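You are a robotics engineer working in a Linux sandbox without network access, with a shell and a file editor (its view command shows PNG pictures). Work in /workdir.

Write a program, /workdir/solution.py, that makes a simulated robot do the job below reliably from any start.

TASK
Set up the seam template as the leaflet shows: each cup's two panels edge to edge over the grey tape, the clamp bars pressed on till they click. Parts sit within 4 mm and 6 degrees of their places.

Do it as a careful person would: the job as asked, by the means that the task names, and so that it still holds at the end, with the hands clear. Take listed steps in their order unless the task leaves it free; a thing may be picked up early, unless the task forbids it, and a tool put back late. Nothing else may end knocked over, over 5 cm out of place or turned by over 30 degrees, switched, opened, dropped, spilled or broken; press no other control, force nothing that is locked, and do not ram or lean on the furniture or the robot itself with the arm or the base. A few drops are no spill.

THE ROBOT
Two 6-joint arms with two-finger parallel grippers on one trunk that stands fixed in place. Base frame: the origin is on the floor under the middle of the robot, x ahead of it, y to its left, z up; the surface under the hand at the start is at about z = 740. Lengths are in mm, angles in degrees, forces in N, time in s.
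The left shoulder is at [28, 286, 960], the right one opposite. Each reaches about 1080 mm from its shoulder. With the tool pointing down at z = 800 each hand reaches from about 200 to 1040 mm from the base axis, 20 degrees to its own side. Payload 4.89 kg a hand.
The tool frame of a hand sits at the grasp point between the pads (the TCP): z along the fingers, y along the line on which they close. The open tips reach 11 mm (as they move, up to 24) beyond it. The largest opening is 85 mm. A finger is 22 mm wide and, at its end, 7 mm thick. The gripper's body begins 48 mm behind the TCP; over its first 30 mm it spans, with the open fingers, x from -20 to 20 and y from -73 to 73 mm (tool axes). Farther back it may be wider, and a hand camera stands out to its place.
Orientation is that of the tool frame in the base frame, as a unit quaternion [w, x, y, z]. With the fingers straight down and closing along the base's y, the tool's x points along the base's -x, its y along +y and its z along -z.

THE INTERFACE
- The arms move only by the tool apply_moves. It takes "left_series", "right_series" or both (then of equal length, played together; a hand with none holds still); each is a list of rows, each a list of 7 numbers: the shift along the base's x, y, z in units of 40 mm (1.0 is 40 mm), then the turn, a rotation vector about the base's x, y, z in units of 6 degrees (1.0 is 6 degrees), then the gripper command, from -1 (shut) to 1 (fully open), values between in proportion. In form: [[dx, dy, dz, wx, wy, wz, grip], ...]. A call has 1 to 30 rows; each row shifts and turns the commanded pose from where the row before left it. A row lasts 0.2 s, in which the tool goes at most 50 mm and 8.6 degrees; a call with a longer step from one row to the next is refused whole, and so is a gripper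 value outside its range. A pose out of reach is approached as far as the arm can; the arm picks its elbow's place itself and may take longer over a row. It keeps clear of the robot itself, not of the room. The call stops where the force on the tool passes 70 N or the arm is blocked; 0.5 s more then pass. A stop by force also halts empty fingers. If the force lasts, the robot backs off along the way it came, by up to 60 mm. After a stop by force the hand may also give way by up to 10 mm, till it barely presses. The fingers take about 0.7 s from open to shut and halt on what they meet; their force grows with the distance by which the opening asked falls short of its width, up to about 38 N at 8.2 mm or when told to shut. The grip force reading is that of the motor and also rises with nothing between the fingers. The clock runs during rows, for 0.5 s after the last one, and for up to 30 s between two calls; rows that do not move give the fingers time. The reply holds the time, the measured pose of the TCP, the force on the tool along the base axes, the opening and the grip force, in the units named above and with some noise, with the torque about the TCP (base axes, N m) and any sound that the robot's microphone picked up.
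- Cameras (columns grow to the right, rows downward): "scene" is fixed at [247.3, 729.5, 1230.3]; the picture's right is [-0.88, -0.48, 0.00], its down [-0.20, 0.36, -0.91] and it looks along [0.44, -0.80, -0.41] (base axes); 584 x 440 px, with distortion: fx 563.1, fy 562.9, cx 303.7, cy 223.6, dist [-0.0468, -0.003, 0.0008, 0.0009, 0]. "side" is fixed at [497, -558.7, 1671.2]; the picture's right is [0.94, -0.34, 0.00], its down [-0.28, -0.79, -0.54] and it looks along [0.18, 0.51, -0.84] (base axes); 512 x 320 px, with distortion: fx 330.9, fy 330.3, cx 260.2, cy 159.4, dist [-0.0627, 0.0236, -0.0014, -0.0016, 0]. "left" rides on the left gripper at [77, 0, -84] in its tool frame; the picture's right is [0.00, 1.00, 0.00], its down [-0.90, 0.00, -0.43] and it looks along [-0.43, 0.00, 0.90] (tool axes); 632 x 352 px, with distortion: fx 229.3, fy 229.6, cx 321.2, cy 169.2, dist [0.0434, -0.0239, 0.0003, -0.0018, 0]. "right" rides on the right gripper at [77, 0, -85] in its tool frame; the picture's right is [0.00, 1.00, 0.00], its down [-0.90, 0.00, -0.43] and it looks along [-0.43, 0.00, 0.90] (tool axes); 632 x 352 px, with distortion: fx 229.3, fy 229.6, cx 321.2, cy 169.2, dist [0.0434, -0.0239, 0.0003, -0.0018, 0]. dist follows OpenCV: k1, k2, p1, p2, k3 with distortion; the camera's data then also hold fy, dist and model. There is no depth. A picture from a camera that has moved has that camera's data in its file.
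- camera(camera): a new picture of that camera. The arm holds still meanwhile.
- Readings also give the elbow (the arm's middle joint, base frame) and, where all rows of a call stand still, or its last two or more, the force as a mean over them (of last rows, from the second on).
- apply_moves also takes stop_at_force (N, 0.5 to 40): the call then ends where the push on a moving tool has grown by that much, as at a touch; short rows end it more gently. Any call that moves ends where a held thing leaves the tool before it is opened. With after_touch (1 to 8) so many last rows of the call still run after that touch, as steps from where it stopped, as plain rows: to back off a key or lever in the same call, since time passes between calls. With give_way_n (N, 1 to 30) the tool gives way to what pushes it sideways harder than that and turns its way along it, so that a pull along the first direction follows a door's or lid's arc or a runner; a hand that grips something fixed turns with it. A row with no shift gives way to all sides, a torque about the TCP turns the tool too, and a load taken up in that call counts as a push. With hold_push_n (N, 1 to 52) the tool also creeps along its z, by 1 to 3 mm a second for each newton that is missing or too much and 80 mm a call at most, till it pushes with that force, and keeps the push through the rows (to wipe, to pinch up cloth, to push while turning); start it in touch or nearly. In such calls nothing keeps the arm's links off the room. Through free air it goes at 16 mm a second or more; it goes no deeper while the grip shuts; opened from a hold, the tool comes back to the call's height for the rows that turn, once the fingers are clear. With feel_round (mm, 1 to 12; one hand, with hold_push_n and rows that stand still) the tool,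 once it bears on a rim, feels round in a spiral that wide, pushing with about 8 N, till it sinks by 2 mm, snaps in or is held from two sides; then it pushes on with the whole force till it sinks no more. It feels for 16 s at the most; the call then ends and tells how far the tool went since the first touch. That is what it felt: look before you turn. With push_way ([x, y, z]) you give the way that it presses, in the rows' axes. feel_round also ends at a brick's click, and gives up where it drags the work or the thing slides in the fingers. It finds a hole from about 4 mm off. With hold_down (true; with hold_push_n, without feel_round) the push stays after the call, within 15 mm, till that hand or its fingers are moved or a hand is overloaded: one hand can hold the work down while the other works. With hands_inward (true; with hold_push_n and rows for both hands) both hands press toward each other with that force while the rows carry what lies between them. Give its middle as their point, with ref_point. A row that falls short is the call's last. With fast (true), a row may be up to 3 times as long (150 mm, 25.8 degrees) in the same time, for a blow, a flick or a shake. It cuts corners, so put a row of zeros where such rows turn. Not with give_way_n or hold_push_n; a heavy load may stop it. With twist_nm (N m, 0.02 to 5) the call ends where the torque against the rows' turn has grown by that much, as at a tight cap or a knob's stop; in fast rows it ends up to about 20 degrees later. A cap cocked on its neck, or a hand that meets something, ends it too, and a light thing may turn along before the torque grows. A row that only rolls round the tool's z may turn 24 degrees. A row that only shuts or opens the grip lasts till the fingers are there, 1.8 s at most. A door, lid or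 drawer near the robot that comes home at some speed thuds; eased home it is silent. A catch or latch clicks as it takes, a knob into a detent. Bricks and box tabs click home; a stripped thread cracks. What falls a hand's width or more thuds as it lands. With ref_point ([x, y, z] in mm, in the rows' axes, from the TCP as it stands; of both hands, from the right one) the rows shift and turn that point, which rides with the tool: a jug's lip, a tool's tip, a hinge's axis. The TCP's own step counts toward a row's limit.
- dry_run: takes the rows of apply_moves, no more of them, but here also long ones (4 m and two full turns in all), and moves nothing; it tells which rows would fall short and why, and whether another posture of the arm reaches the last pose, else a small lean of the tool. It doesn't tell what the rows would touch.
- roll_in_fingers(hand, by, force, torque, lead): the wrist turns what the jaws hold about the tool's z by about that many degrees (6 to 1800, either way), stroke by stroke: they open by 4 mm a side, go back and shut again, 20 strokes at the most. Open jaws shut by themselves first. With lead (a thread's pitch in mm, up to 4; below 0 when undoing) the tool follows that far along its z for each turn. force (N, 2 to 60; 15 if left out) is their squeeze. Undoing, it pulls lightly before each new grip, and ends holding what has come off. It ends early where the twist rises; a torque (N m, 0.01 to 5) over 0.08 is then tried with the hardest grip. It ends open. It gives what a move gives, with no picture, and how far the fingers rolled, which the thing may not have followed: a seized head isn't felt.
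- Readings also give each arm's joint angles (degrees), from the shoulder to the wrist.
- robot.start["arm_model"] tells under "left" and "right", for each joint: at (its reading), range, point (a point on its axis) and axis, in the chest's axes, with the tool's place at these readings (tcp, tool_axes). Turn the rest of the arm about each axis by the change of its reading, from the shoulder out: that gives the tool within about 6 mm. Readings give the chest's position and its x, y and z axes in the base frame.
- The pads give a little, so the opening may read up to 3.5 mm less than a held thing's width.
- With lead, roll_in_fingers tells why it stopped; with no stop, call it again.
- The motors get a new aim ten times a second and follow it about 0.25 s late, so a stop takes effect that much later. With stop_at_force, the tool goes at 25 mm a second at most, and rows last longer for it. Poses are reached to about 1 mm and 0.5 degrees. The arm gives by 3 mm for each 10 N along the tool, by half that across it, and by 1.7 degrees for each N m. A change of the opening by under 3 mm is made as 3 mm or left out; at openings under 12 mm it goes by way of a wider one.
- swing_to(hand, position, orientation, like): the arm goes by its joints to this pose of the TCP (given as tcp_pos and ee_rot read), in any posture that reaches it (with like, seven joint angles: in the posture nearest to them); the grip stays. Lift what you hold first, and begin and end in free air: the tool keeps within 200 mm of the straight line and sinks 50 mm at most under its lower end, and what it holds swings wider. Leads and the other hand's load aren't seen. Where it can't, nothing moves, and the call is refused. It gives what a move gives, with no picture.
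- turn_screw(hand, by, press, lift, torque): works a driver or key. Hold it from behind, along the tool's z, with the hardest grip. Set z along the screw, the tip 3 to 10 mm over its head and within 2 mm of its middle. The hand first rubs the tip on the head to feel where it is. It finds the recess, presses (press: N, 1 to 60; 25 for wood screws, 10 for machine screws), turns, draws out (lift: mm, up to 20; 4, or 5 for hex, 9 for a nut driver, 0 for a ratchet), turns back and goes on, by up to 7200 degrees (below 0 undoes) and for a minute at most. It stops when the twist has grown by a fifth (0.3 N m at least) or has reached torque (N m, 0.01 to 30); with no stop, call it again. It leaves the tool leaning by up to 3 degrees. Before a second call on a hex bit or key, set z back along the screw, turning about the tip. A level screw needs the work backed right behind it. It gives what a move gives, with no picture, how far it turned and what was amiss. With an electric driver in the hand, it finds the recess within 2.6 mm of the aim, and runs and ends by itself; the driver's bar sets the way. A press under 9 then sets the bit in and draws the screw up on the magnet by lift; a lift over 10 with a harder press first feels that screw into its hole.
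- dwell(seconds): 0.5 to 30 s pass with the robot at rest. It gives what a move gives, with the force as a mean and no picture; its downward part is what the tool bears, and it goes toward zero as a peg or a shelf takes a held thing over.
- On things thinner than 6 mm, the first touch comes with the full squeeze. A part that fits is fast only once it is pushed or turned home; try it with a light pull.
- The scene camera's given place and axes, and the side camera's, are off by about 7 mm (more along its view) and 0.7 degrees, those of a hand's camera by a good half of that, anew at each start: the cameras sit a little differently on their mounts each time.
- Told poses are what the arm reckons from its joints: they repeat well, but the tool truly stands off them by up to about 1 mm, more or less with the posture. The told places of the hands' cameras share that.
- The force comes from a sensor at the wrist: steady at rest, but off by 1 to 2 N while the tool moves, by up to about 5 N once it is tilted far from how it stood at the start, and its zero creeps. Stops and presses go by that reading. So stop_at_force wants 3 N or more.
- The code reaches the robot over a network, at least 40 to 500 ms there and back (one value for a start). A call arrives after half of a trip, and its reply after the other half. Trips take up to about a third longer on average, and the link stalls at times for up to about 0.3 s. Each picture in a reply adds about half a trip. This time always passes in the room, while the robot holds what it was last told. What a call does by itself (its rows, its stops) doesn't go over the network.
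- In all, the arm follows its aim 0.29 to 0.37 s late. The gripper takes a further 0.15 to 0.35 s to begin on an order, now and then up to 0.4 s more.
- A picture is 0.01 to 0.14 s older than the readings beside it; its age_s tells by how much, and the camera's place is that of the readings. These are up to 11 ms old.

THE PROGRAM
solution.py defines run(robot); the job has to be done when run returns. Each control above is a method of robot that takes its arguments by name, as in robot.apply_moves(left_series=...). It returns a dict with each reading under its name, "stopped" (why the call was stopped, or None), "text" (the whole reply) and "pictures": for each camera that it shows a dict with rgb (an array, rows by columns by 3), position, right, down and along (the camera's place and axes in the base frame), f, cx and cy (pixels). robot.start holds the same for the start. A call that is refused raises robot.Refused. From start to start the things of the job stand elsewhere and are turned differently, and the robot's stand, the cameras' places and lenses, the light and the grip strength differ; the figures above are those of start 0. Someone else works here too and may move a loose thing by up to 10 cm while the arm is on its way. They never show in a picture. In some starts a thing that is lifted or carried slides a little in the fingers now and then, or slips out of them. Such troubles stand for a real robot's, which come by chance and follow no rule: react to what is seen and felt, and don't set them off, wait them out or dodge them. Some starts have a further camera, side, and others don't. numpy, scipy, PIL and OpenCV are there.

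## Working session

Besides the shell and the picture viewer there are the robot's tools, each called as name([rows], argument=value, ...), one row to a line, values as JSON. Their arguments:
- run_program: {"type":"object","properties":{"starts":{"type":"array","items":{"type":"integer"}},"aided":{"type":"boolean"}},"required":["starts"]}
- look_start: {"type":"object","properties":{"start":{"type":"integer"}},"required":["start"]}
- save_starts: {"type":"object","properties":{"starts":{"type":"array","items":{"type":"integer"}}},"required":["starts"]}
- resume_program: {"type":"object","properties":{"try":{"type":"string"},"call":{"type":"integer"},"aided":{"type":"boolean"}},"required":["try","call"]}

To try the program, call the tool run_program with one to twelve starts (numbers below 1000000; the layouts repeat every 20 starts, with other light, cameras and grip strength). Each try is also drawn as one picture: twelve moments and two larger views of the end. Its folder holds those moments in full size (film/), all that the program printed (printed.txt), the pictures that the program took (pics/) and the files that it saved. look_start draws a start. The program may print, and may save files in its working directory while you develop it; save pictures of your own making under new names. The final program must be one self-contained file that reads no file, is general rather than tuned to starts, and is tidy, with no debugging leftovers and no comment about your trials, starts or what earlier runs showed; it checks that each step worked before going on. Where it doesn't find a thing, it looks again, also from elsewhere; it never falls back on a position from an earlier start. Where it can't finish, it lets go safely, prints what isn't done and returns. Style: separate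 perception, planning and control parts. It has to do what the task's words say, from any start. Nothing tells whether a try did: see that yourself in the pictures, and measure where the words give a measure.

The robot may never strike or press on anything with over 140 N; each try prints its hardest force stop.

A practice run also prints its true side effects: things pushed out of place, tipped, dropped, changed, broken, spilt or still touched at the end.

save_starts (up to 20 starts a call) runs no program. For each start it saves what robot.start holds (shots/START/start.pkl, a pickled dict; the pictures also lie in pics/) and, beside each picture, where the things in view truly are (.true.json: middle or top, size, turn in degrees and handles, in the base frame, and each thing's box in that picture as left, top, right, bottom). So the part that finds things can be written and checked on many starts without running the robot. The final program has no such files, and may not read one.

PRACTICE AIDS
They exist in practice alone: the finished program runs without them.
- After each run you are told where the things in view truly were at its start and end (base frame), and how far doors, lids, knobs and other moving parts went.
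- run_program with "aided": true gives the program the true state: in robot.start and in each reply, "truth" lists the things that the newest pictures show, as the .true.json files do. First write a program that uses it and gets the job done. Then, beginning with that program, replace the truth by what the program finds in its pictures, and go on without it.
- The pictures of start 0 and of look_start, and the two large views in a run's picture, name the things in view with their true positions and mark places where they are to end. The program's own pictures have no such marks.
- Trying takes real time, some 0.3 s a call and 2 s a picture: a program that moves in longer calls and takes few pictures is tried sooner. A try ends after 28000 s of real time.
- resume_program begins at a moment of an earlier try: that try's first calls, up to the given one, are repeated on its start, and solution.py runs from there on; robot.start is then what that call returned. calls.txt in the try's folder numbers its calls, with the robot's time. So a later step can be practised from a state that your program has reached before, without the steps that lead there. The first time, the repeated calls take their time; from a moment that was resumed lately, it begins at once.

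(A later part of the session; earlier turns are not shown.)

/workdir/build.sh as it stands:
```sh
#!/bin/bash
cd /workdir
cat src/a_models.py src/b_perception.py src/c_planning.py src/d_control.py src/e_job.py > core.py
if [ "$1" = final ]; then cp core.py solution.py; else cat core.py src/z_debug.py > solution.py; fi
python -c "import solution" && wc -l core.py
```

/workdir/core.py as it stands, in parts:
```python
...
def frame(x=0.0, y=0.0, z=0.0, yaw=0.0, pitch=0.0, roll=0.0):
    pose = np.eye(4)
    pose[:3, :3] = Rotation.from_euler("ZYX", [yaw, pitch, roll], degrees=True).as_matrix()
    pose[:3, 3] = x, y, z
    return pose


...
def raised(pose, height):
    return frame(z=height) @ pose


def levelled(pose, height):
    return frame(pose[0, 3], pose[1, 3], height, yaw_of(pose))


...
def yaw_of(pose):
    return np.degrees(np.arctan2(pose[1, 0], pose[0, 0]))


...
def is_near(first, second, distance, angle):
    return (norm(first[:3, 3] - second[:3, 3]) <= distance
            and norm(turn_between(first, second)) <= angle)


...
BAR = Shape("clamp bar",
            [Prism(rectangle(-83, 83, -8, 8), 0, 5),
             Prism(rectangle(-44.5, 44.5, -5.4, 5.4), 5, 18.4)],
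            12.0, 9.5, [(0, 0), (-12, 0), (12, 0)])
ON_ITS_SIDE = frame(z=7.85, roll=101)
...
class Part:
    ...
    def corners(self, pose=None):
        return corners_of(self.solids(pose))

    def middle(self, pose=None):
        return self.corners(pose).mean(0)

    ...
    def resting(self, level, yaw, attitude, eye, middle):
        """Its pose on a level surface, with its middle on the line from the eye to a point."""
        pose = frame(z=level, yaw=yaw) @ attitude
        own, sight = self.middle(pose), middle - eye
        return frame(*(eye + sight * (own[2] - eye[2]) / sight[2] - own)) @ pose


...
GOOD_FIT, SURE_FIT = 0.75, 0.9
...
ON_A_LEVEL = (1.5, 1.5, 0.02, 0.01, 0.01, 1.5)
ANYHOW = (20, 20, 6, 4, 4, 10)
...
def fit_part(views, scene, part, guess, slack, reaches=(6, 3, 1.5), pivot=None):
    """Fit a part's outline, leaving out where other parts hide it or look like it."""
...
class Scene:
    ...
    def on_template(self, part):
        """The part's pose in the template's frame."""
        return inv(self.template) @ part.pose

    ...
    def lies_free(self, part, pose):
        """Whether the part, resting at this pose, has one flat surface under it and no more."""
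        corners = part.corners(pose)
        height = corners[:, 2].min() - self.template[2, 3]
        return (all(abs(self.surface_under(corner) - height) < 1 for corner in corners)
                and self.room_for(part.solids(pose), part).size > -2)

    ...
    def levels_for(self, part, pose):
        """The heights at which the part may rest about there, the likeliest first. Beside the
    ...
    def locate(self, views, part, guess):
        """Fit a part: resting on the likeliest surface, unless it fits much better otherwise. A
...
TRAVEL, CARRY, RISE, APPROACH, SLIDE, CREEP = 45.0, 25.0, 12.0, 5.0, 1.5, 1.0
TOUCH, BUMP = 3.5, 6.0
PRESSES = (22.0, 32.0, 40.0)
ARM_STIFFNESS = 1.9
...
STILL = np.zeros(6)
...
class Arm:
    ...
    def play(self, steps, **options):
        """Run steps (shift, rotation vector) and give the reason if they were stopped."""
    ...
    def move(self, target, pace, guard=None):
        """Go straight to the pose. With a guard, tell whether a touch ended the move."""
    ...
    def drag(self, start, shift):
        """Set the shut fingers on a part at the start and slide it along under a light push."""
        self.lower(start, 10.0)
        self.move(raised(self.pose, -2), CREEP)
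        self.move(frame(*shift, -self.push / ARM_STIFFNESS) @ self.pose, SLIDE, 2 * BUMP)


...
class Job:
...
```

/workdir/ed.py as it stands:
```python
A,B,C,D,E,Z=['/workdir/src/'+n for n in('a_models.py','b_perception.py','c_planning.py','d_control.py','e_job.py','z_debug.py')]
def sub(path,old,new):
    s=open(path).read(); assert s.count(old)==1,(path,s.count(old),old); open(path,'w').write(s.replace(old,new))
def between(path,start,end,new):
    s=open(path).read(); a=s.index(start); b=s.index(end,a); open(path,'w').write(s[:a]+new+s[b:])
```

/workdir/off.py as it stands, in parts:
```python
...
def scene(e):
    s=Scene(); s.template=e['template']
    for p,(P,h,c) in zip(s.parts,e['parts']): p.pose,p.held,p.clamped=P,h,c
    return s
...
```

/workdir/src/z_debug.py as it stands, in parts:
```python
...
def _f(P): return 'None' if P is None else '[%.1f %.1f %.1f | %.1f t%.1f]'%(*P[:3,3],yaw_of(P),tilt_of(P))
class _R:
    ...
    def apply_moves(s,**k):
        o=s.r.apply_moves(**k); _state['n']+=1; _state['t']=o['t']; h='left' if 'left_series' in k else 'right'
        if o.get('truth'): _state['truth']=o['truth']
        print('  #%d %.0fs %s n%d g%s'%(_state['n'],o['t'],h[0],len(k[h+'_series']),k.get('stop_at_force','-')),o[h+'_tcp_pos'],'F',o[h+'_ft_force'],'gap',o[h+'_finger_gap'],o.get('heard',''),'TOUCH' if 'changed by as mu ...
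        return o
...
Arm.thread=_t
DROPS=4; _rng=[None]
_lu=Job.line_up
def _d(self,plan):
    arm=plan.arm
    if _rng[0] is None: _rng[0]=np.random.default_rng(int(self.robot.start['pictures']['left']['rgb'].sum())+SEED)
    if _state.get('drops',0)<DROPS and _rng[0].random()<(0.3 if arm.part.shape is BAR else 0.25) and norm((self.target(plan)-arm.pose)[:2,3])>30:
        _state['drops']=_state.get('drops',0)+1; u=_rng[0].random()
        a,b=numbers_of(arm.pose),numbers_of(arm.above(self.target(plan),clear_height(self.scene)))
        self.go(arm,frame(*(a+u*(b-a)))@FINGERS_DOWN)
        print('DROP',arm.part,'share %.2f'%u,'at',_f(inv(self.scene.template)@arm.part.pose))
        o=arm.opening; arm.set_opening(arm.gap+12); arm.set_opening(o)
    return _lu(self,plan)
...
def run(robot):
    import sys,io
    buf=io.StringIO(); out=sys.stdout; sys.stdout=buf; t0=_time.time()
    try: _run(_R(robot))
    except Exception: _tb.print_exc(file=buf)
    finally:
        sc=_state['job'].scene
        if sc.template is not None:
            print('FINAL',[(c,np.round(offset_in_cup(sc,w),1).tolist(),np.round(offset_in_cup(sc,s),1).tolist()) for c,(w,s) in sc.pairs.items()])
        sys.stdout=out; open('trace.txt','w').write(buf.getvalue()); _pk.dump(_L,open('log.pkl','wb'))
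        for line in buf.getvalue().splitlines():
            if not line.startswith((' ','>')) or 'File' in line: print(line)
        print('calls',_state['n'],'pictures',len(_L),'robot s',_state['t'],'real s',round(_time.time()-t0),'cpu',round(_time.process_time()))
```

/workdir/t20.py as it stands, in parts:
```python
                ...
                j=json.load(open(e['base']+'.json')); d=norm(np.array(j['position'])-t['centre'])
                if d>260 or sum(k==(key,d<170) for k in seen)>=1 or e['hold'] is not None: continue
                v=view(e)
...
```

View /workdir/tmp/a.png

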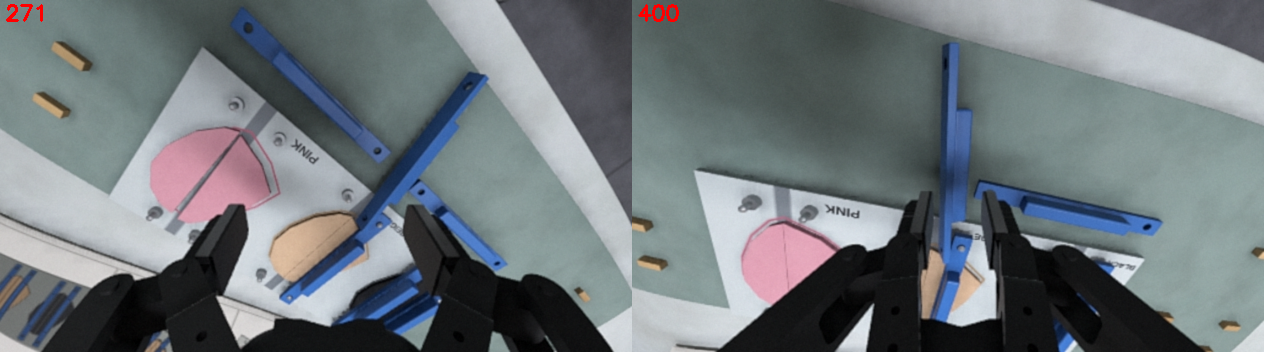

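```bash
cd /workdir && python - <<'E'
from ed import *
between(B,'    def locate(self','    def locate_held','''    def locate(self, views, part, guess):
        """Fit a part: resting on the likeliest surface, unless it fits much better otherwise. A
        bar's shaded sides can make it seem rolled, so one that lies free is taken to rest."""
        best, starts, reaches = None, [guess], (9, 6, 4, 2.5, 1.5)
        levels = self.levels_for(part, guess)
        rests = [(level, 0, np.eye(4)) for level in levels]
        if part.shape is BAR:
            rests += [(levels[0], turn, ON_ITS_SIDE) for turn in (0, 180)]
        for level, turn, attitude in rests:
            start = part.resting(level, yaw_of(guess) + turn, attitude, views[0].eye,
                                 part.middle(guess))
            fit = fit_part(views, self, part, start, ON_A_LEVEL, reaches, levelled(start, level))
            starts.append(fit.pose)
            if best is None or fit.support > best.support + 0.06:
                best = fit
            if best.support > 0.94:
                break
        if best.support >= SURE_FIT:
            return best
        fits = [fit_part(views, self, part, start, ANYHOW, reaches) for start in starts]
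        free = max((fit for fit in fits if part.corners(fit.pose)[:, 2].min() > levels.min() - 11
                    and part.middle(fit.pose)[2] > levels.min() - 2),
                   key=lambda fit: fit.support, default=best)
        if (is_near(free.pose, best.pose, 2.5, 3.0)
                or part.shape is BAR and best.support > 0.6 and self.lies_free(part, best.pose)):
            return best._replace(support=max(best.support, free.support))
        return free if free.support > best.support + 0.1 else best

''')
E
./build.sh && sed -i 's/d>260 or sum(k==(key,d<170) for k in seen)>=1/d>260 or sum(k==(key,d<170) for k in seen)>=4/' t20.py && python t20.py; cat t18.py | head -30
```

```text
1770 core.py
15 271 d227 [645.0, 5.0, 759.0] -69.0 109 -> [643.0 4.0 748.0 | 13.5 t0.0] (array([-2., -1., -4.]), np.float64(0.92)) 0.8s
15 273 d241 [645.0, 5.0, 759.0] -69.0 109 -> None None 0.7s
15 356 d172 [645.0, 4.0, 759.0] -69.0 109 -> [648.1 -3.7 761.3 | -168.6 t111.0] (array([ 2., -1., -0.]), np.float64(0.96)) 1.2s
15 358 d226 [645.0, 4.0, 759.0] -69.0 109 -> [648.5 -3.8 761.7 | -168.7 t108.1] (array([ 2., -1.,  0.]), np.float64(0.8)) 1.5s
15 400 d170 [645.0, 4.0, 759.0] -69.0 109 -> [648.3 -3.8 762.0 | -168.7 t110.2] (array([ 2., -1.,  1.]), np.float64(0.99)) 1.2s
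15 444 d170 [645.0, 4.0, 759.0] -69.0 109 -> [648.2 -3.8 762.1 | -168.6 t110.6] (array([ 2., -1.,  1.]), np.float64(0.99)) 1.2s
15 462 d156 [645.0, 4.0, 759.0] -69.0 109 -> None None 0.9s
15 767 d166 [645.0, 4.0, 759.0] -69.0 109 -> [648.3 -3.7 761.6 | -168.6 t111.1] (array([ 2., -1.,  0.]), np.float64(0.99)) 1.1s
18 1510 d228 [608.0, -201.0, 755.0] -137.0 99 -> [602.1 -208.1 755.8 | 132.5 t101.0] (array([-1., -2., -1.]), np.float64(1.0)) 0.6s
# replay the calibration views of logged runs: which parts are found, and how well
from off import *
import sys,time
for run in sys.argv[1:]:
    L=load(run); ks=sorted(L); s=Scene(); s.template=L[ks[10]]['template']; t=time.time()
    cams={L[k]['side']:L[k]['cam'] for k in reversed(ks[10:])}
    for k in ks[:10]: s.update(view(L[k],cams[L[k]['side']]))
    out=[]
    for p in s.parts:
        if p.pose is None: out.append('-'); continue
        T=[t for k in ks[:10] for t in tposes(L[k],p.shape)]; t0=min(T,key=lambda t:norm((t-p.pose)[:3,3]))
        out.append('%.0f%s'%(norm((t0-p.pose)[:3,3]),'t' if tilt_of(p.pose)>.2 else ''))
    print(run,' '.join(out),'%.0fs'%(time.time()-t))
```

```bash
cd /workdir && python t18.py 011_start2 011_start3 011_start6 011_start9 012_start20 2>&1 | tail -6; cat > solution.py <<'E'
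def run(robot):
    for opt in (dict(hold_push_n=2, stop_at_force=10), dict(hold_push_n=2, give_way_n=10)):
        try:
            r=robot.apply_moves(left_series=[[0.03,0,0,0,0,0,-1]]*3, **opt); print(opt, r['text'][:700])
        except robot.Refused as e: print(opt,'REFUSED',e)
E
```

```text
011_start2 1 1 1 1 1 1 3 1 3 2 0 2 31s
011_start3 2 2 2 2 2 2 4 4 3 2 2 6 30s
011_start6 1 1 1 1 2 1 1 4 4 1 3 1 20s
011_start9 0 1 0 1 0 1 3 3 2 1 3 1 26s
012_start20 1 1 1 2 1 1 4 1 1 1 1 1 18s
```

run_program(starts=[0], aided=true)

```text
start 0: the program ran to its end; ended at 3 s after 2 calls; force stops 0; side effects: none; picture: runs/013_start0/film.png
truly, at the start (base frame, mm): wide cup panel middle [795.0, 225.0, 758.0], turned -90.0 degrees; slim cup panel middle [795.0, -415.0, 758.0], turned -90.0 degrees; wide cup panel middle [795.0, 325.0, 758.0], turned -90.0 degrees; slim cup panel middle [640.0, -365.0, 758.0], turned -90.0 degrees; wide cup panel middle [640.0, 275.0, 758.0], turned -90.0 degrees; slim cup panel middle [795.0, -315.0, 758.0], turned -90.0 degrees; clamp bar middle [662.0, 60.0, 757.0], turned 0.0 degrees; clamp bar middle [662.0, -150.0, 757.0], turned 0.0 degrees; clamp bar middle [620.0, 60.0, 757.0], turned 0.0 degrees; clamp bar middle [610.0, -286.0, 757.0], turned -108.0 degrees; clamp bar middle [541.0, 102.0, 749.0], turned 176.0 degrees; clamp bar middle [578.0, -150.0, 757.0], turned 0.0 degrees; seam template board middle [720.0, -45.0, 748.0], turned -90.0 degrees; seam template middle [785.0, -45.0, 759.0], turned -90.0 degrees
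truly, at the end (base frame, mm): wide cup panel middle [795.0, 225.0, 758.0], turned -90.0 degrees; slim cup panel middle [795.0, -415.0, 758.0], turned -90.0 degrees; wide cup panel middle [795.0, 325.0, 758.0], turned -90.0 degrees; slim cup panel middle [640.0, -365.0, 758.0], turned -90.0 degrees; wide cup panel middle [640.0, 275.0, 758.0], turned -90.0 degrees; slim cup panel middle [795.0, -315.0, 758.0], turned -90.0 degrees; clamp bar middle [662.0, 60.0, 757.0], turned 0.0 degrees; clamp bar middle [662.0, -150.0, 757.0], turned 0.0 degrees; clamp bar middle [620.0, 60.0, 757.0], turned 0.0 degrees; clamp bar middle [610.0, -286.0, 757.0], turned -108.0 degrees; clamp bar middle [541.0, 102.0, 749.0], turned 176.0 degrees; clamp bar middle [578.0, -150.0, 757.0], turned 0.0 degrees; seam template board middle [720.0, -45.0, 748.0], turned -90.0 degrees; seam template middle [785.0, -45.0, 759.0], turned -90.0 degrees
{'hold_push_n': 2, 'stop_at_force': 10} t: 1.4
left_tcp_pos: [538.3, 167.0, 1028.5]
left_ee_rot: [0.0, 0.0, 1.0, 0.0]
left_ft_force: [-0.3, 0.1, -0.3]
left_torque: [-0.02, -0.04, 0.0]
left_finger_gap: 0.0
left_gripper_force: 27.5
left_joint angles: [13.5, 6.5, 0.0, 100.0, 106.6, 90.0, 13.5]
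left_elbow: [105.3, 402.0, 1382.0]
right_tcp_pos: [504.7, -328.2, 1002.4]
right_ee_rot: [-0.001, -0.001, 1.0, 0.0]
right_ft_force: [0.0, 0.1, 0.0]
right_torque: [-0.02, 0.01, 0.0]
right_finger_gap: 85.1
right_gripper_force: 0.0
right_joint angles: [-5.5, -4.4, 0.0, 115.2, 110.8, 90.0, -5.6]
right_elbow: [28.1, -409.9, 1384.0]
left joints allow a turn about the tool's z of: [180.0, -160.0]
chest position: [-0.0, -0.1, 960.2]
chest axes: [[1.0, 0
{'hold_push_n': 2, 'give_way_n': 10} t: 3.0
left_tcp_pos: [542.3, 167.0, 1025.6]
left_ee_rot: [0.0, 0.0, 1.0, 0.0]
left_ft_force: [-0.7, 0.1, -0.3]
left_torque: [-0.02, -0.1, 0.0]
left_finger_gap: 0.0
left_gripper_force: 27.6
left_joint angles: [13.4, 7.1, 0.0, 99.8, 107.0, 90.0, 13.4]
left_elbow: [110.0, 401.1, 1382.1]
right_tcp_pos: [504.7, -328.2, 1002.5]
right_ee_rot: [0.0, -0.001, 1.0, 0.0]
right_ft_force: [0.1, -0.1, -0.2]
right_torque: [0.01, 0.02, 0.0]
right_finger_gap: 85.1
right_gripper_force: 0.0
right_joint angles: [-5.5, -4.4, 0.0, 115.2, 110.8, 90.0, -5.6]
right_elbow: [28.1, -409.9, 1384.0]
left joints allow a turn about the tool's z of: [180.0, -160.0]
chest position: [-0.0, -0.1, 960.2]
chest axes: [[1.0, 0.0,
```

```bash
cd /workdir && python - <<'E'
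from ed import *
sub(D,'''        self.move(raised(self.pose, -2), CREEP)
        self.move(frame(*shift, -self.push / ARM_STIFFNESS) @ self.pose, SLIDE, 2 * BUMP)
''','''        count = int(norm(shift) / SLIDE) + 1
        steps = [STILL] * 3 + [np.r_[shift / count, 0, 0, 0, 0]] * count + [STILL]
        self.play(steps, hold_push_n=DRAG_PUSH, stop_at_force=2 * BUMP)
''')
sub(D,"TOUCH, BUMP = 3.5, 6.0","TOUCH, BUMP, DRAG_PUSH = 3.5, 6.0, 5.0")
sub(Z,"DROPS=4; _rng=[None]","""_dr=Job.drag
def _g(self,part,goal,spot):
    a=self.scene.on_template(part); _dr(self,part,goal,spot)
    print('  DRAG',part,_f(a),'goal',_f(goal),'got',_f(None if part.pose is None else self.scene.on_template(part)))
Job.drag=_g
DROPS=7; _rng=[None]""")
sub(Z,"(0.3 if arm.part.shape is BAR else 0.25)","(0.3 if arm.part.shape is BAR else 0.35)")
sub(Z,"        print('DROP',arm.part,","        print('  DROP',arm.part,")
sub(Z,"""        for line in buf.getvalue().splitlines():
            if not line.startswith((' ','>')) or 'File' in line: print(line)
""","""        said=Counter(line[:100] for line in buf.getvalue().splitlines() if (not line.startswith((' ','>')) or 'File' in line) and not line.startswith('FINAL') and not (line.startswith('Trying') and 'left the fingers' in line))
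        for line,n in said.items(): print(n,line)
        print('drops',_state.get('drops',0))
""")
E
./build.sh
```

```text
1771 core.py
```

run_program(starts=[40,41,42,43,44,45,46,47,48,49,50,51], aided=true)

```text
start 40: the program ran to its end; ended at 160 s after 67 calls; force stops 0; side effects: none; picture: runs/014_start40/film.png
truly, at the start (base frame, mm): wide cup panel middle [795.0, 225.0, 758.0], turned -90.0 degrees; slim cup panel middle [795.0, -415.0, 758.0], turned -90.0 degrees; wide cup panel middle [795.0, 325.0, 758.0], turned -90.0 degrees; slim cup panel middle [640.0, -365.0, 758.0], turned -90.0 degrees; wide cup panel middle [640.0, 275.0, 758.0], turned -90.0 degrees; slim cup panel middle [795.0, -315.0, 758.0], turned -90.0 degrees; clamp bar middle [662.0, 60.0, 757.0], turned 0.0 degrees; clamp bar middle [662.0, -150.0, 757.0], turned 0.0 degrees; clamp bar middle [620.0, 60.0, 757.0], turned 0.0 degrees; clamp bar middle [610.0, -286.0, 757.0], turned -108.0 degrees; clamp bar middle [541.0, 102.0, 749.0], turned 176.0 degrees; clamp bar middle [578.0, -150.0, 757.0], turned 0.0 degrees; seam template board middle [720.0, -45.0, 748.0], turned -90.0 degrees; seam template middle [785.0, -45.0, 759.0], turned -90.0 degrees
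truly, at the end (base frame, mm): wide cup panel middle [785.0, 110.0, 758.0], turned -90.0 degrees; slim cup panel middle [795.0, -401.0, 759.0], turned -89.0 degrees; wide cup panel middle [795.0, 325.0, 758.0], turned -90.0 degrees; slim cup panel middle [640.0, -365.0, 758.0], turned -90.0 degrees; wide cup panel middle [640.0, 275.0, 758.0], turned -90.0 degrees; slim cup panel middle [795.0, -315.0, 758.0], turned -90.0 degrees; clamp bar middle [662.0, 60.0, 757.0], turned 0.0 degrees; clamp bar middle [662.0, -150.0, 757.0], turned 0.0 degrees; clamp bar middle [620.0, 60.0, 757.0], turned 0.0 degrees; clamp bar middle [610.0, -286.0, 757.0], turned -108.0 degrees; clamp bar middle [541.0, 102.0, 749.0], turned 176.0 degrees; clamp bar middle [578.0, -150.0, 757.0], turned 0.0 degrees; seam template middle [785.0, -45.0, 759.0], turned -90.0 degrees; seam template board middle [720.0, -45.0, 748.0], turned -90.0 degrees; seam template leaflet middle [1021.0, -3.0, 873.0], turned -88.0 degrees
1 Traceback (most recent call last):
1   File "solution.py", line 1864, in run
1   File "solution.py", line 1767, in run
1   File "solution.py", line 1730, in work
1   File "solution.py", line 1674, in lay_pair
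2   File "solution.py", line 1831, in w
1   File "solution.py", line 1591, in fetch
1   File "solution.py", line 1550, in approach
1   File "solution.py", line 1570, in clear_way
1   File "solution.py", line 1841, in _g
1   File "solution.py", line 1830, in w
1   File "solution.py", line 1777, in _f
1 IndexError: too many indices for array: array is 1-dimensional, but 2 were indexed
drops 1
calls 67 pictures 17 robot s 160.3 real s 233 cpu 40

start 41: the program ran to its end; ended at 981 s after 453 calls; force stops 0; side effects: none; picture: runs/014_start41/film.png
truly, at the start (base frame, mm): wide cup panel middle [795.0, 275.0, 758.0], turned -90.0 degrees; slim cup panel middle [795.0, -365.0, 758.0], turned -90.0 degrees; wide cup panel middle [795.0, 375.0, 758.0], turned -90.0 degrees; slim cup panel middle [640.0, -315.0, 758.0], turned -90.0 degrees; wide cup panel middle [640.0, 325.0, 758.0], turned -90.0 degrees; slim cup panel middle [795.0, -265.0, 758.0], turned -90.0 degrees; clamp bar middle [662.0, 110.0, 757.0], turned 0.0 degrees; clamp bar middle [662.0, -100.0, 757.0], turned 0.0 degrees; clamp bar middle [620.0, 110.0, 757.0], turned 0.0 degrees; clamp bar middle [620.0, -100.0, 757.0], turned 0.0 degrees; clamp bar middle [569.0, 62.0, 757.0], turned -166.0 degrees; clamp bar middle [548.0, -127.0, 755.0], turned 171.0 degrees; seam template board middle [720.0, 5.0, 748.0], turned -90.0 degrees; seam template middle [785.0, 5.0, 759.0], turned -90.0 degrees
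truly, at the end (base frame, mm): wide cup panel middle [784.0, 162.0, 758.0], turned -90.0 degrees; slim cup panel middle [786.0, 115.0, 758.0], turned -90.0 degrees; wide cup panel middle [787.0, 32.0, 758.0], turned -90.0 degrees; slim cup panel middle [785.0, -15.0, 758.0], turned -90.0 degrees; wide cup panel middle [787.0, -96.0, 758.0], turned -89.0 degrees; slim cup panel middle [785.0, -145.0, 758.0], turned -90.0 degrees; clamp bar middle [785.0, 27.0, 771.0], turned 90.0 degrees; clamp bar middle [786.0, -14.0, 775.0], turned 89.0 degrees; clamp bar middle [785.0, 113.0, 771.0], turned 90.0 degrees; clamp bar middle [785.0, -103.0, 771.0], turned 90.0 degrees; clamp bar middle [785.0, 157.0, 771.0], turned -90.0 degrees; clamp bar middle [785.0, -147.0, 771.0], turned 90.0 degrees
1 Trying again: the fingers did not close on the clamp bar.
1 Trying again: the beige panels have moved.
1 The template is set up.
drops 7
calls 453 pictures 80 robot s 980.8 real s 872 cpu 52

start 42: the program ran to its end; ended at 247 s after 106 calls; force stops 0; side effects: none; picture: runs/014_start42/film.png
truly, at the start (base frame, mm): wide cup panel middle [795.0, 275.0, 758.0], turned -90.0 degrees; slim cup panel middle [795.0, -365.0, 758.0], turned -90.0 degrees; wide cup panel middle [795.0, 375.0, 758.0], turned -90.0 degrees; slim cup panel middle [640.0, -315.0, 758.0], turned -90.0 degrees; wide cup panel middle [640.0, 325.0, 758.0], turned -90.0 degrees; slim cup panel middle [795.0, -265.0, 758.0], turned -90.0 degrees; clamp bar middle [662.0, 110.0, 757.0], turned 0.0 degrees; clamp bar middle [662.0, -100.0, 757.0], turned 0.0 degrees; clamp bar middle [620.0, 110.0, 757.0], turned 0.0 degrees; clamp bar middle [620.0, -100.0, 757.0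], turned 0.0 degrees; clamp bar middle [578.0, 110.0, 757.0], turned 0.0 degrees; clamp bar middle [578.0, -100.0, 757.0], turned 0.0 degrees; seam template board middle [720.0, 5.0, 748.0], turned -90.0 degrees; seam template middle [785.0, 5.0, 759.0], turned -90.0 degrees; seam template leaflet middle [1036.0, 30.0, 873.0], turned -91.0 degrees
truly, at the end (base frame, mm): wide cup panel middle [784.0, 163.0, 758.0], turned -90.0 degrees; slim cup panel middle [785.0, 116.0, 758.0], turned -90.0 degrees; wide cup panel middle [793.0, 328.0, 750.0], turned -89.0 degrees; slim cup panel middle [640.0, -315.0, 758.0], turned -90.0 degrees; wide cup panel middle [640.0, 325.0, 758.0], turned -90.0 degrees; slim cup panel middle [795.0, -265.0, 758.0], turned -90.0 degrees; clamp bar middle [662.0, 110.0, 757.0], turned 0.0 degrees; clamp bar middle [662.0, -100.0, 757.0], turned 0.0 degrees; clamp bar middle [620.0, 110.0, 757.0], turned 0.0 degrees; clamp bar middle [620.0, -100.0, 757.0], turned 0.0 degrees; clamp bar middle [578.0, 110.0, 757.0], turned 0.0 degrees; clamp bar middle [578.0, -100.0, 757.0], turned 0.0 degrees; seam template middle [785.0, 5.0, 759.0], turned -90.0 degrees; seam template board middle [720.0, 5.0, 748.0], turned -90.0 degrees; seam template leaflet middle [1036.0, 30.0, 873.0], turned -91.0 degrees
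1 Traceback (most recent call last):
1   File "solution.py", line 1864, in run
1   File "solution.py", line 1767, in run
1   File "solution.py", line 1730, in work
1   File "solution.py", line 1671, in lay_pair
2   File "solution.py", line 1831, in w
1   File "solution.py", line 1591, in fetch
1   File "solution.py", line 1550, in approach
1   File "solution.py", line 1570, in clear_way
1   File "solution.py", line 1841, in _g
1   File "solution.py", line 1830, in w
1   File "solution.py", line 1777, in _f
1 IndexError: too many indices for array: array is 1-dimensional, but 2 were indexed
drops 2
calls 106 pictures 23 robot s 246.4 real s 275 cpu 32

start 43: the program ran to its end; ended at 826 s after 364 calls; force stops 0; side effects: none; picture: runs/014_start43/film.png
truly, at the start (base frame, mm): wide cup panel middle [795.0, 275.0, 758.0], turned -90.0 degrees; slim cup panel middle [795.0, -365.0, 758.0], turned -90.0 degrees; wide cup panel middle [795.0, 375.0, 758.0], turned -90.0 degrees; slim cup panel middle [640.0, -315.0, 758.0], turned -90.0 degrees; wide cup panel middle [640.0, 325.0, 758.0], turned -90.0 degrees; slim cup panel middle [795.0, -265.0, 758.0], turned -90.0 degrees; clamp bar middle [662.0, 110.0, 757.0], turned 0.0 degrees; clamp bar middle [662.0, -100.0, 757.0], turned 0.0 degrees; clamp bar middle [620.0, 110.0, 757.0], turned 0.0 degrees; clamp bar middle [620.0, -100.0, 757.0], turned 0.0 degrees; clamp bar middle [578.0, 110.0, 757.0], turned 0.0 degrees; clamp bar middle [552.0, -114.0, 755.0], turned 9.0 degrees; seam template board middle [720.0, 5.0, 748.0], turned -90.0 degrees; seam template middle [785.0, 5.0, 759.0], turned -90.0 degrees
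truly, at the end (base frame, mm): wide cup panel middle [784.0, 163.0, 758.0], turned -89.0 degrees; slim cup panel middle [785.0, 115.0, 758.0], turned -90.0 degrees; wide cup panel middle [787.0, 35.0, 758.0], turned -91.0 degrees; slim cup panel middle [786.0, -13.0, 758.0], turned -91.0 degrees; wide cup panel middle [787.0, -97.0, 758.0], turned -90.0 degrees; slim cup panel middle [786.0, -145.0, 758.0], turned -90.0 degrees; clamp bar middle [785.0, 27.0, 771.0], turned 90.0 degrees; clamp bar middle [785.0, -103.0, 771.0], turned 90.0 degrees; clamp bar middle [785.0, 113.0, 771.0], turned 90.0 degrees; clamp bar middle [785.0, -17.0, 771.0], turned 90.0 degrees; clamp bar middle [785.0, 157.0, 771.0], turned 90.0 degrees; clamp bar middle [785.0, -147.0, 771.0], turned -90.0 degrees
1 The template is set up.
drops 4
calls 364 pictures 64 robot s 826.2 real s 799 cpu 46

start 44: the program ran to its end; ended at 666 s after 307 calls; force stops 0; side effects: none; picture: runs/014_start44/film.png
truly, at the start (base frame, mm): wide cup panel middle [695.0, 275.0, 758.0], turned -90.0 degrees; slim cup panel middle [695.0, -365.0, 758.0], turned -90.0 degrees; wide cup panel middle [695.0, 375.0, 758.0], turned -90.0 degrees; slim cup panel middle [540.0, -315.0, 758.0], turned -90.0 degrees; wide cup panel middle [540.0, 325.0, 758.0], turned -90.0 degrees; slim cup panel middle [695.0, -265.0, 758.0], turned -90.0 degrees; clamp bar middle [562.0, 110.0, 757.0], turned 0.0 degrees; clamp bar middle [562.0, -100.0, 757.0], turned 0.0 degrees; clamp bar middle [520.0, 110.0, 757.0], turned 0.0 degrees; clamp bar middle [525.0, -126.0, 757.0], turned -177.0 degrees; clamp bar middle [478.0, 110.0, 757.0], turned 0.0 degrees; clamp bar middle [478.0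, -100.0, 757.0], turned 0.0 degrees; seam template board middle [620.0, 5.0, 748.0], turned -90.0 degrees; seam template middle [685.0, 5.0, 759.0], turned -90.0 degrees
truly, at the end (base frame, mm): wide cup panel middle [685.0, 162.0, 758.0], turned -90.0 degrees; slim cup panel middle [685.0, 114.0, 758.0], turned -90.0 degrees; wide cup panel middle [685.0, 32.0, 758.0], turned -90.0 degrees; slim cup panel middle [685.0, -16.0, 758.0], turned -90.0 degrees; wide cup panel middle [686.0, -97.0, 758.0], turned -90.0 degrees; slim cup panel middle [686.0, -145.0, 758.0], turned -90.0 degrees; clamp bar middle [685.0, 27.0, 771.0], turned 90.0 degrees; clamp bar middle [562.0, -100.0, 757.0], turned 0.0 degrees; clamp bar middle [685.0, 113.0, 771.0], turned -90.0 degrees; clamp bar middle [563.0, -101.0, 776.0], turned -157.0 degrees; clamp bar middle [685.0, 157.0, 771.0], turned 90.0 degrees; clamp bar middle [685.0, -17.0, 771.0], turned 90.0 degrees; seam template board middle [620.0, 5.0, 748.0], turned -90.0 degrees; seam template middle [685.0, 5.0, 759.0], turned -90.0 degrees; seam template leaflet middle [935.0, -15.0, 873.0], turned -80.0 degrees
1 Trying again: the fingers did not close on the clamp bar.
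1 Traceback (most recent call last):
1   File "solution.py", line 1864, in run
1   File "solution.py", line 1767, in run
1   File "solution.py", line 1730, in work
3   File "solution.py", line 1831, in w
1   File "solution.py", line 1692, in clamp
1   File "solution.py", line 1591, in fetch
1   File "solution.py", line 1550, in approach
1   File "solution.py", line 1570, in clear_way
1   File "solution.py", line 1841, in _g
1   File "solution.py", line 1830, in w
1   File "solution.py", line 1777, in _f
1 IndexError: too many indices for array: array is 1-dimensional, but 2 were indexed
drops 4
calls 307 pictures 54 robot s 665.1 real s 683 cpu 46

start 45: the program ran to its end; ended at 544 s after 243 calls; force stops 0; side effects: none; picture: runs/014_start45/film.png
truly, at the start (base frame, mm): wide cup panel middle [795.0, 275.0, 758.0], turned -90.0 degrees; slim cup panel middle [795.0, -365.0, 758.0], turned -90.0 degrees; wide cup panel middle [795.0, 375.0, 758.0], turned -90.0 degrees; slim cup panel middle [640.0, -315.0, 758.0], turned -90.0 degrees; wide cup panel middle [640.0, 325.0, 758.0], turned -90.0 degrees; slim cup panel middle [795.0, -265.0, 758.0], turned -90.0 degrees; clamp bar middle [655.0, 80.0, 757.0], turned -178.0 degrees; clamp bar middle [662.0, -100.0, 757.0], turned 0.0 degrees; clamp bar middle [620.0, 110.0, 757.0], turned 0.0 degrees; clamp bar middle [620.0, -100.0, 757.0], turned 0.0 degrees; clamp bar middle [578.0, 110.0, 757.0], turned 0.0 degrees; clamp bar middle [586.0, -74.0, 757.0], turned 0.0 degrees; seam template board middle [720.0, 5.0, 748.0], turned -90.0 degrees; seam template middle [785.0, 5.0, 759.0], turned -90.0 degrees
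truly, at the end (base frame, mm): wide cup panel middle [784.0, 163.0, 758.0], turned -90.0 degrees; slim cup panel middle [785.0, 115.0, 758.0], turned -90.0 degrees; wide cup panel middle [786.0, 32.0, 758.0], turned -90.0 degrees; slim cup panel middle [785.0, -16.0, 758.0], turned -90.0 degrees; wide cup panel middle [787.0, -97.0, 758.0], turned -90.0 degrees; slim cup panel middle [785.0, -145.0, 758.0], turned -90.0 degrees; clamp bar middle [655.0, 80.0, 757.0], turned -178.0 degrees; clamp bar middle [662.0, -100.0, 757.0], turned 0.0 degrees; clamp bar middle [773.0, 131.0, 768.0], turned -98.0 degrees; clamp bar middle [620.0, -100.0, 757.0], turned 0.0 degrees; clamp bar middle [785.0, 157.0, 771.0], turned 90.0 degrees; clamp bar middle [586.0, -74.0, 757.0], turned 0.0 degrees; seam template middle [785.0, 5.0, 759.0], turned -90.0 degrees; seam template board middle [720.0, 5.0, 748.0], turned -90.0 degrees; seam template leaflet middle [1049.0, -97.0, 873.0], turned -90.0 degrees
1 Traceback (most recent call last):
1   File "solution.py", line 1864, in run
1   File "solution.py", line 1767, in run
1   File "solution.py", line 1730, in work
3   File "solution.py", line 1831, in w
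1   File "solution.py", line 1692, in clamp
1   File "solution.py", line 1591, in fetch
1   File "solution.py", line 1550, in approach
1   File "solution.py", line 1570, in clear_way
1   File "solution.py", line 1841, in _g
1   File "solution.py", line 1830, in w
1   File "solution.py", line 1777, in _f
1 IndexError: too many indices for array: array is 1-dimensional, but 2 were indexed
drops 3
calls 243 pictures 46 robot s 544.3 real s 539 cpu 50

start 46: the program ran to its end; ended at 488 s after 259 calls; force stops 0; side effects: none; picture: runs/014_start46/film.png
truly, at the start (base frame, mm): wide cup panel middle [795.0, 325.0, 758.0], turned -90.0 degrees; slim cup panel middle [795.0, -315.0, 758.0], turned -90.0 degrees; wide cup panel middle [795.0, 425.0, 758.0], turned -90.0 degrees; slim cup panel middle [640.0, -265.0, 758.0], turned -90.0 degrees; wide cup panel middle [640.0, 375.0, 758.0], turned -90.0 degrees; slim cup panel middle [795.0, -215.0, 758.0], turned -90.0 degrees; clamp bar middle [662.0, 160.0, 757.0], turned 0.0 degrees; clamp bar middle [662.0, -50.0, 757.0], turned 0.0 degrees; clamp bar middle [623.0, 213.0, 757.0], turned -174.0 degrees; clamp bar middle [620.0, -50.0, 757.0], turned 0.0 degrees; clamp bar middle [578.0, 160.0, 757.0], turned 0.0 degrees; clamp bar middle [578.0, -50.0, 757.0], turned 0.0 degrees; seam template board middle [720.0, 55.0, 748.0], turned -90.0 degrees; seam template middle [785.0, 55.0, 759.0], turned -90.0 degrees
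truly, at the end (base frame, mm): wide cup panel middle [784.0, 212.0, 758.0], turned -90.0 degrees; slim cup panel middle [786.0, 164.0, 758.0], turned -90.0 degrees; wide cup panel middle [787.0, 84.0, 758.0], turned -90.0 degrees; slim cup panel middle [786.0, 36.0, 758.0], turned -90.0 degrees; wide cup panel middle [686.0, 242.0, 759.0], turned -78.0 degrees; slim cup panel middle [795.0, -215.0, 758.0], turned -90.0 degrees; clamp bar middle [662.0, 160.0, 757.0], turned 0.0 degrees; clamp bar middle [662.0, -50.0, 757.0], turned 0.0 degrees; clamp bar middle [623.0, 213.0, 757.0], turned -174.0 degrees; clamp bar middle [620.0, -50.0, 757.0], turned 0.0 degrees; clamp bar middle [578.0, 160.0, 757.0], turned 0.0 degrees; clamp bar middle [578.0, -50.0, 757.0], turned 0.0 degrees; seam template board middle [720.0, 55.0, 748.0], turned -90.0 degrees; seam template middle [785.0, 55.0, 759.0], turned -90.0 degrees; seam template leaflet middle [1034.0, 167.0, 873.0], turned -81.0 degrees
1 Trying again: the fingers did not close on the pink wide panel.
1 Traceback (most recent call last):
1   File "solution.py", line 1864, in run
1   File "solution.py", line 1767, in run
1   File "solution.py", line 1730, in work
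1   File "solution.py", line 1671, in lay_pair
2   File "solution.py", line 1831, in w
1   File "solution.py", line 1591, in fetch
1   File "solution.py", line 1550, in approach
1   File "solution.py", line 1570, in clear_way
1   File "solution.py", line 1841, in _g
1   File "solution.py", line 1830, in w
1   File "solution.py", line 1777, in _f
1 IndexError: too many indices for array: array is 1-dimensional, but 2 were indexed
drops 7
calls 259 pictures 52 robot s 487.8 real s 459 cpu 40

start 47: the program ran to its end; ended at 728 s after 377 calls; force stops 0; side effects: none; picture: runs/014_start47/film.png
truly, at the start (base frame, mm): wide cup panel middle [745.0, 325.0, 758.0], turned -90.0 degrees; slim cup panel middle [745.0, -315.0, 758.0], turned -90.0 degrees; wide cup panel middle [745.0, 425.0, 758.0], turned -90.0 degrees; slim cup panel middle [590.0, -265.0, 758.0], turned -90.0 degrees; wide cup panel middle [590.0, 375.0, 758.0], turned -90.0 degrees; slim cup panel middle [745.0, -215.0, 758.0], turned -90.0 degrees; clamp bar middle [613.0, -25.0, 757.0], turned 2.0 degrees; clamp bar middle [493.0, -1.0, 749.0], turned 176.0 degrees; clamp bar middle [580.0, 244.0, 757.0], turned -174.0 degrees; clamp bar middle [570.0, -50.0, 757.0], turned 0.0 degrees; clamp bar middle [521.0, 179.0, 757.0], turned 173.0 degrees; clamp bar middle [558.0, -183.0, 757.0], turned 90.0 degrees; seam template board middle [670.0, 55.0, 748.0], turned -90.0 degrees; seam template middle [735.0, 55.0, 759.0], turned -90.0 degrees; seam template leaflet middle [979.0, 93.0, 873.0], turned -92.0 degrees
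truly, at the end (base frame, mm): wide cup panel middle [735.0, 214.0, 758.0], turned -90.0 degrees; slim cup panel middle [736.0, 166.0, 758.0], turned -90.0 degrees; wide cup panel middle [735.0, 82.0, 758.0], turned -90.0 degrees; slim cup panel middle [735.0, 34.0, 758.0], turned -90.0 degrees; wide cup panel middle [736.0, -48.0, 758.0], turned -90.0 degrees; slim cup panel middle [735.0, -96.0, 758.0], turned -90.0 degrees; clamp bar middle [735.0, -53.0, 771.0], turned 90.0 degrees; clamp bar middle [735.0, 163.0, 771.0], turned 90.0 degrees; clamp bar middle [735.0, 207.0, 772.0], turned 90.0 degrees; clamp bar middle [735.0, 33.0, 771.0], turned 90.0 degrees; clamp bar middle [656.0, 117.0, 764.0], turned -46.0 degrees; clamp bar middle [735.0, 77.0, 771.0], turned 90.0 degrees; seam template board middle [670.0, 55.0, 748.0], turned -90.0 degrees; seam template middle [735.0, 55.0, 759.0], turned -90.0 degrees; seam template leaflet middle [979.0, 93.0, 873.0], turned -92.0 degrees
2 Trying again: the fingers met something on the way to the black wide panel.
1 Traceback (most recent call last):
1   File "solution.py", line 1864, in run
1   File "solution.py", line 1767, in run
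1   File "solution.py", line 1730, in work
3   File "solution.py", line 1831, in w
1   File "solution.py", line 1692, in clamp
1   File "solution.py", line 1591, in fetch
1   File "solution.py", line 1550, in approach
1   File "solution.py", line 1570, in clear_way
1   File "solution.py", line 1841, in _g
1   File "solution.py", line 1830, in w
1   File "solution.py", line 1777, in _f
1 IndexError: too many indices for array: array is 1-dimensional, but 2 were indexed
drops 6
calls 377 pictures 67 robot s 727.7 real s 729 cpu 54

start 48: the program ran to its end; ended at 733 s after 334 calls; force stops 0; side effects: none; picture: runs/014_start48/film.png
truly, at the start (base frame, mm): wide cup panel middle [795.0, 325.0, 758.0], turned -90.0 degrees; slim cup panel middle [795.0, -315.0, 758.0], turned -90.0 degrees; wide cup panel middle [795.0, 425.0, 758.0], turned -90.0 degrees; slim cup panel middle [640.0, -265.0, 758.0], turned -90.0 degrees; wide cup panel middle [640.0, 375.0, 758.0], turned -90.0 degrees; slim cup panel middle [795.0, -215.0, 758.0], turned -90.0 degrees; clamp bar middle [662.0, 160.0, 757.0], turned 0.0 degrees; clamp bar middle [662.0, -50.0, 757.0], turned 0.0 degrees; clamp bar middle [614.0, 298.0, 757.0], turned 100.0 degrees; clamp bar middle [620.0, -50.0, 757.0], turned 0.0 degrees; clamp bar middle [607.0, 157.0, 757.0], turned 9.0 degrees; clamp bar middle [578.0, -50.0, 757.0], turned 0.0 degrees; seam template board middle [720.0, 55.0, 748.0], turned -90.0 degrees; seam template middle [785.0, 55.0, 759.0], turned -90.0 degrees
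truly, at the end (base frame, mm): wide cup panel middle [785.0, 213.0, 758.0], turned -90.0 degrees; slim cup panel middle [786.0, 165.0, 758.0], turned -90.0 degrees; wide cup panel middle [787.0, 83.0, 758.0], turned -90.0 degrees; slim cup panel middle [786.0, 35.0, 758.0], turned -90.0 degrees; wide cup panel middle [786.0, -48.0, 758.0], turned -90.0 degrees; slim cup panel middle [785.0, -96.0, 758.0], turned -90.0 degrees; clamp bar middle [785.0, 163.0, 771.0], turned 90.0 degrees; clamp bar middle [785.0, -53.0, 771.0], turned -90.0 degrees; clamp bar middle [785.0, 207.0, 771.0], turned 90.0 degrees; clamp bar middle [785.0, 77.0, 771.0], turned 90.0 degrees; clamp bar middle [625.0, 148.0, 755.0], turned -171.0 degrees; clamp bar middle [785.0, 33.0, 771.0], turned 90.0 degrees; seam template board middle [720.0, 55.0, 748.0], turned -90.0 degrees; seam template middle [785.0, 55.0, 759.0], turned -90.0 degrees; seam template leaflet middle [1057.0, 125.0, 873.0], turned -92.0 degrees
1 Trying again: the pink panels have moved.
1 Traceback (most recent call last):
1   File "solution.py", line 1864, in run
1   File "solution.py", line 1767, in run
1   File "solution.py", line 1730, in work
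3   File "solution.py", line 1831, in w
1   File "solution.py", line 1692, in clamp
1   File "solution.py", line 1591, in fetch
1   File "solution.py", line 1550, in approach
1   File "solution.py", line 1570, in clear_way
1   File "solution.py", line 1841, in _g
1   File "solution.py", line 1830, in w
1   File "solution.py", line 1777, in _f
1 IndexError: too many indices for array: array is 1-dimensional, but 2 were indexed
drops 4
calls 334 pictures 59 robot s 733.1 real s 760 cpu 51

start 49: the program ran to its end; ended at 550 s after 294 calls; force stops 0; side effects: none; picture: runs/014_start49/film.png
truly, at the start (base frame, mm): wide cup panel middle [695.0, 275.0, 758.0], turned -90.0 degrees; slim cup panel middle [695.0, -365.0, 758.0], turned -90.0 degrees; wide cup panel middle [695.0, 375.0, 758.0], turned -90.0 degrees; slim cup panel middle [540.0, -315.0, 758.0], turned -90.0 degrees; wide cup panel middle [540.0, 325.0, 758.0], turned -90.0 degrees; slim cup panel middle [695.0, -265.0, 758.0], turned -90.0 degrees; clamp bar middle [562.0, 110.0, 757.0], turned 0.0 degrees; clamp bar middle [562.0, -100.0, 757.0], turned 0.0 degrees; clamp bar middle [520.0, 110.0, 757.0], turned 0.0 degrees; clamp bar middle [520.0, -100.0, 757.0], turned 0.0 degrees; clamp bar middle [478.0, 110.0, 757.0], turned 0.0 degrees; clamp bar middle [478.0, -100.0, 757.0], turned 0.0 degrees; seam template middle [685.0, 5.0, 759.0], turned -90.0 degrees; seam template board middle [620.0, 5.0, 748.0], turned -90.0 degrees; seam template leaflet middle [955.0, 77.0, 873.0], turned -100.0 degrees
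truly, at the end (base frame, mm): wide cup panel middle [684.0, 163.0, 758.0], turned -90.0 degrees; slim cup panel middle [685.0, 115.0, 758.0], turned -90.0 degrees; wide cup panel middle [687.0, 33.0, 758.0], turned -90.0 degrees; slim cup panel middle [685.0, -15.0, 758.0], turned -90.0 degrees; wide cup panel middle [686.0, -97.0, 758.0], turned -90.0 degrees; slim cup panel middle [685.0, -145.0, 758.0], turned -90.0 degrees; clamp bar middle [562.0, 110.0, 757.0], turned 0.0 degrees; clamp bar middle [562.0, -100.0, 757.0], turned 0.0 degrees; clamp bar middle [675.0, 113.0, 779.0], turned 85.0 degrees; clamp bar middle [520.0, -100.0, 757.0], turned 0.0 degrees; clamp bar middle [685.0, 157.0, 771.0], turned 90.0 degrees; clamp bar middle [478.0, -100.0, 757.0], turned 0.0 degrees; seam template middle [685.0, 5.0, 759.0], turned -90.0 degrees; seam template board middle [620.0, 5.0, 748.0], turned -90.0 degrees; seam template leaflet middle [955.0, 77.0, 873.0], turned -100.0 degrees
1 Traceback (most recent call last):
1   File "solution.py", line 1864, in run
1   File "solution.py", line 1767, in run
1   File "solution.py", line 1730, in work
1   File "solution.py", line 1674, in lay_pair
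2   File "solution.py", line 1831, in w
1   File "solution.py", line 1591, in fetch
1   File "solution.py", line 1550, in approach
1   File "solution.py", line 1570, in clear_way
1   File "solution.py", line 1841, in _g
1   File "solution.py", line 1830, in w
1   File "solution.py", line 1777, in _f
1 IndexError: too many indices for array: array is 1-dimensional, but 2 were indexed
drops 7
calls 294 pictures 55 robot s 549.4 real s 527 cpu 41

start 50: the program ran to its end; ended at 451 s after 193 calls; force stops 0; side effects: none; picture: runs/014_start50/film.png
truly, at the start (base frame, mm): wide cup panel middle [795.0, 275.0, 758.0], turned -90.0 degrees; slim cup panel middle [795.0, -365.0, 758.0], turned -90.0 degrees; wide cup panel middle [795.0, 375.0, 758.0], turned -90.0 degrees; slim cup panel middle [640.0, -315.0, 758.0], turned -90.0 degrees; wide cup panel middle [640.0, 325.0, 758.0], turned -90.0 degrees; slim cup panel middle [795.0, -265.0, 758.0], turned -90.0 degrees; clamp bar middle [662.0, 110.0, 757.0], turned 0.0 degrees; clamp bar middle [662.0, -100.0, 757.0], turned 0.0 degrees; clamp bar middle [620.0, 110.0, 757.0], turned 0.0 degrees; clamp bar middle [620.0, -100.0, 757.0], turned 0.0 degrees; clamp bar middle [578.0, 110.0, 757.0], turned 0.0 degrees; clamp bar middle [578.0, -100.0, 757.0], turned 0.0 degrees; seam template board middle [720.0, 5.0, 748.0], turned -90.0 degrees; seam template middle [785.0, 5.0, 759.0], turned -90.0 degrees
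truly, at the end (base frame, mm): wide cup panel middle [784.0, 162.0, 758.0], turned -90.0 degrees; slim cup panel middle [785.0, 114.0, 758.0], turned -90.0 degrees; wide cup panel middle [787.0, 32.0, 758.0], turned -90.0 degrees; slim cup panel middle [785.0, -16.0, 758.0], turned -90.0 degrees; wide cup panel middle [787.0, -96.0, 758.0], turned -90.0 degrees; slim cup panel middle [785.0, -144.0, 758.0], turned -90.0 degrees; clamp bar middle [662.0, 110.0, 757.0], turned 0.0 degrees; clamp bar middle [662.0, -100.0, 757.0], turned 0.0 degrees; clamp bar middle [620.0, 110.0, 757.0], turned 0.0 degrees; clamp bar middle [620.0, -100.0, 757.0], turned 0.0 degrees; clamp bar middle [578.0, 110.0, 757.0], turned 0.0 degrees; clamp bar middle [578.0, -100.0, 757.0], turned 0.0 degrees; seam template middle [785.0, 5.0, 759.0], turned -90.0 degrees; seam template board middle [720.0, 5.0, 748.0], turned -90.0 degrees; seam template leaflet middle [1042.0, -40.0, 873.0], turned -81.0 degrees
1 Traceback (most recent call last):
1   File "solution.py", line 1864, in run
1   File "solution.py", line 1767, in run
1   File "solution.py", line 1730, in work
1   File "solution.py", line 1674, in lay_pair
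2   File "solution.py", line 1831, in w
1   File "solution.py", line 1591, in fetch
1   File "solution.py", line 1550, in approach
1   File "solution.py", line 1570, in clear_way
1   File "solution.py", line 1841, in _g
1   File "solution.py", line 1830, in w
1   File "solution.py", line 1777, in _f
1 IndexError: too many indices for array: array is 1-dimensional, but 2 were indexed
drops 1
calls 193 pictures 43 robot s 450.7 real s 438 cpu 49

start 51: the program ran to its end; ended at 816 s after 408 calls; force stops 0; side effects: none; picture: runs/014_start51/film.png
truly, at the start (base frame, mm): wide cup panel middle [795.0, 375.0, 758.0], turned -90.0 degrees; slim cup panel middle [795.0, -265.0, 758.0], turned -90.0 degrees; wide cup panel middle [795.0, 475.0, 758.0], turned -90.0 degrees; slim cup panel middle [640.0, -215.0, 758.0], turned -90.0 degrees; wide cup panel middle [640.0, 425.0, 758.0], turned -90.0 degrees; slim cup panel middle [795.0, -165.0, 758.0], turned -90.0 degrees; clamp bar middle [662.0, 210.0, 757.0], turned 0.0 degrees; clamp bar middle [662.0, 0.0, 757.0], turned 0.0 degrees; clamp bar middle [630.0, 299.0, 757.0], turned -2.0 degrees; clamp bar middle [620.0, 0.0, 757.0], turned 0.0 degrees; clamp bar middle [573.0, 241.0, 757.0], turned 173.0 degrees; clamp bar middle [586.0, 0.0, 757.0], turned -4.0 degrees; seam template board middle [720.0, 105.0, 748.0], turned -90.0 degrees; seam template middle [785.0, 105.0, 759.0], turned -90.0 degrees
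truly, at the end (base frame, mm): wide cup panel middle [784.0, 263.0, 758.0], turned -90.0 degrees; slim cup panel middle [785.0, 215.0, 758.0], turned -90.0 degrees; wide cup panel middle [787.0, 133.0, 758.0], turned -90.0 degrees; slim cup panel middle [785.0, 85.0, 758.0], turned -90.0 degrees; wide cup panel middle [788.0, 3.0, 758.0], turned -90.0 degrees; slim cup panel middle [786.0, -45.0, 758.0], turned -90.0 degrees; clamp bar middle [785.0, 127.0, 771.0], turned 90.0 degrees; clamp bar middle [785.0, -47.0, 771.0], turned 90.0 degrees; clamp bar middle [785.0, 213.0, 771.0], turned -90.0 degrees; clamp bar middle [785.0, -3.0, 771.0], turned 90.0 degrees; clamp bar middle [785.0, 257.0, 771.0], turned 90.0 degrees; clamp bar middle [785.0, 83.0, 771.0], turned -90.0 degrees; seam template board middle [720.0, 105.0, 748.0], turned -90.0 degrees
1 Trying again: the fingers did not close on the black wide panel.
1 Trying again: the pink wide panel met something over its place.
1 The template is set up.
drops 7
calls 408 pictures 71 robot s 815.7 real s 818 cpu 45
```

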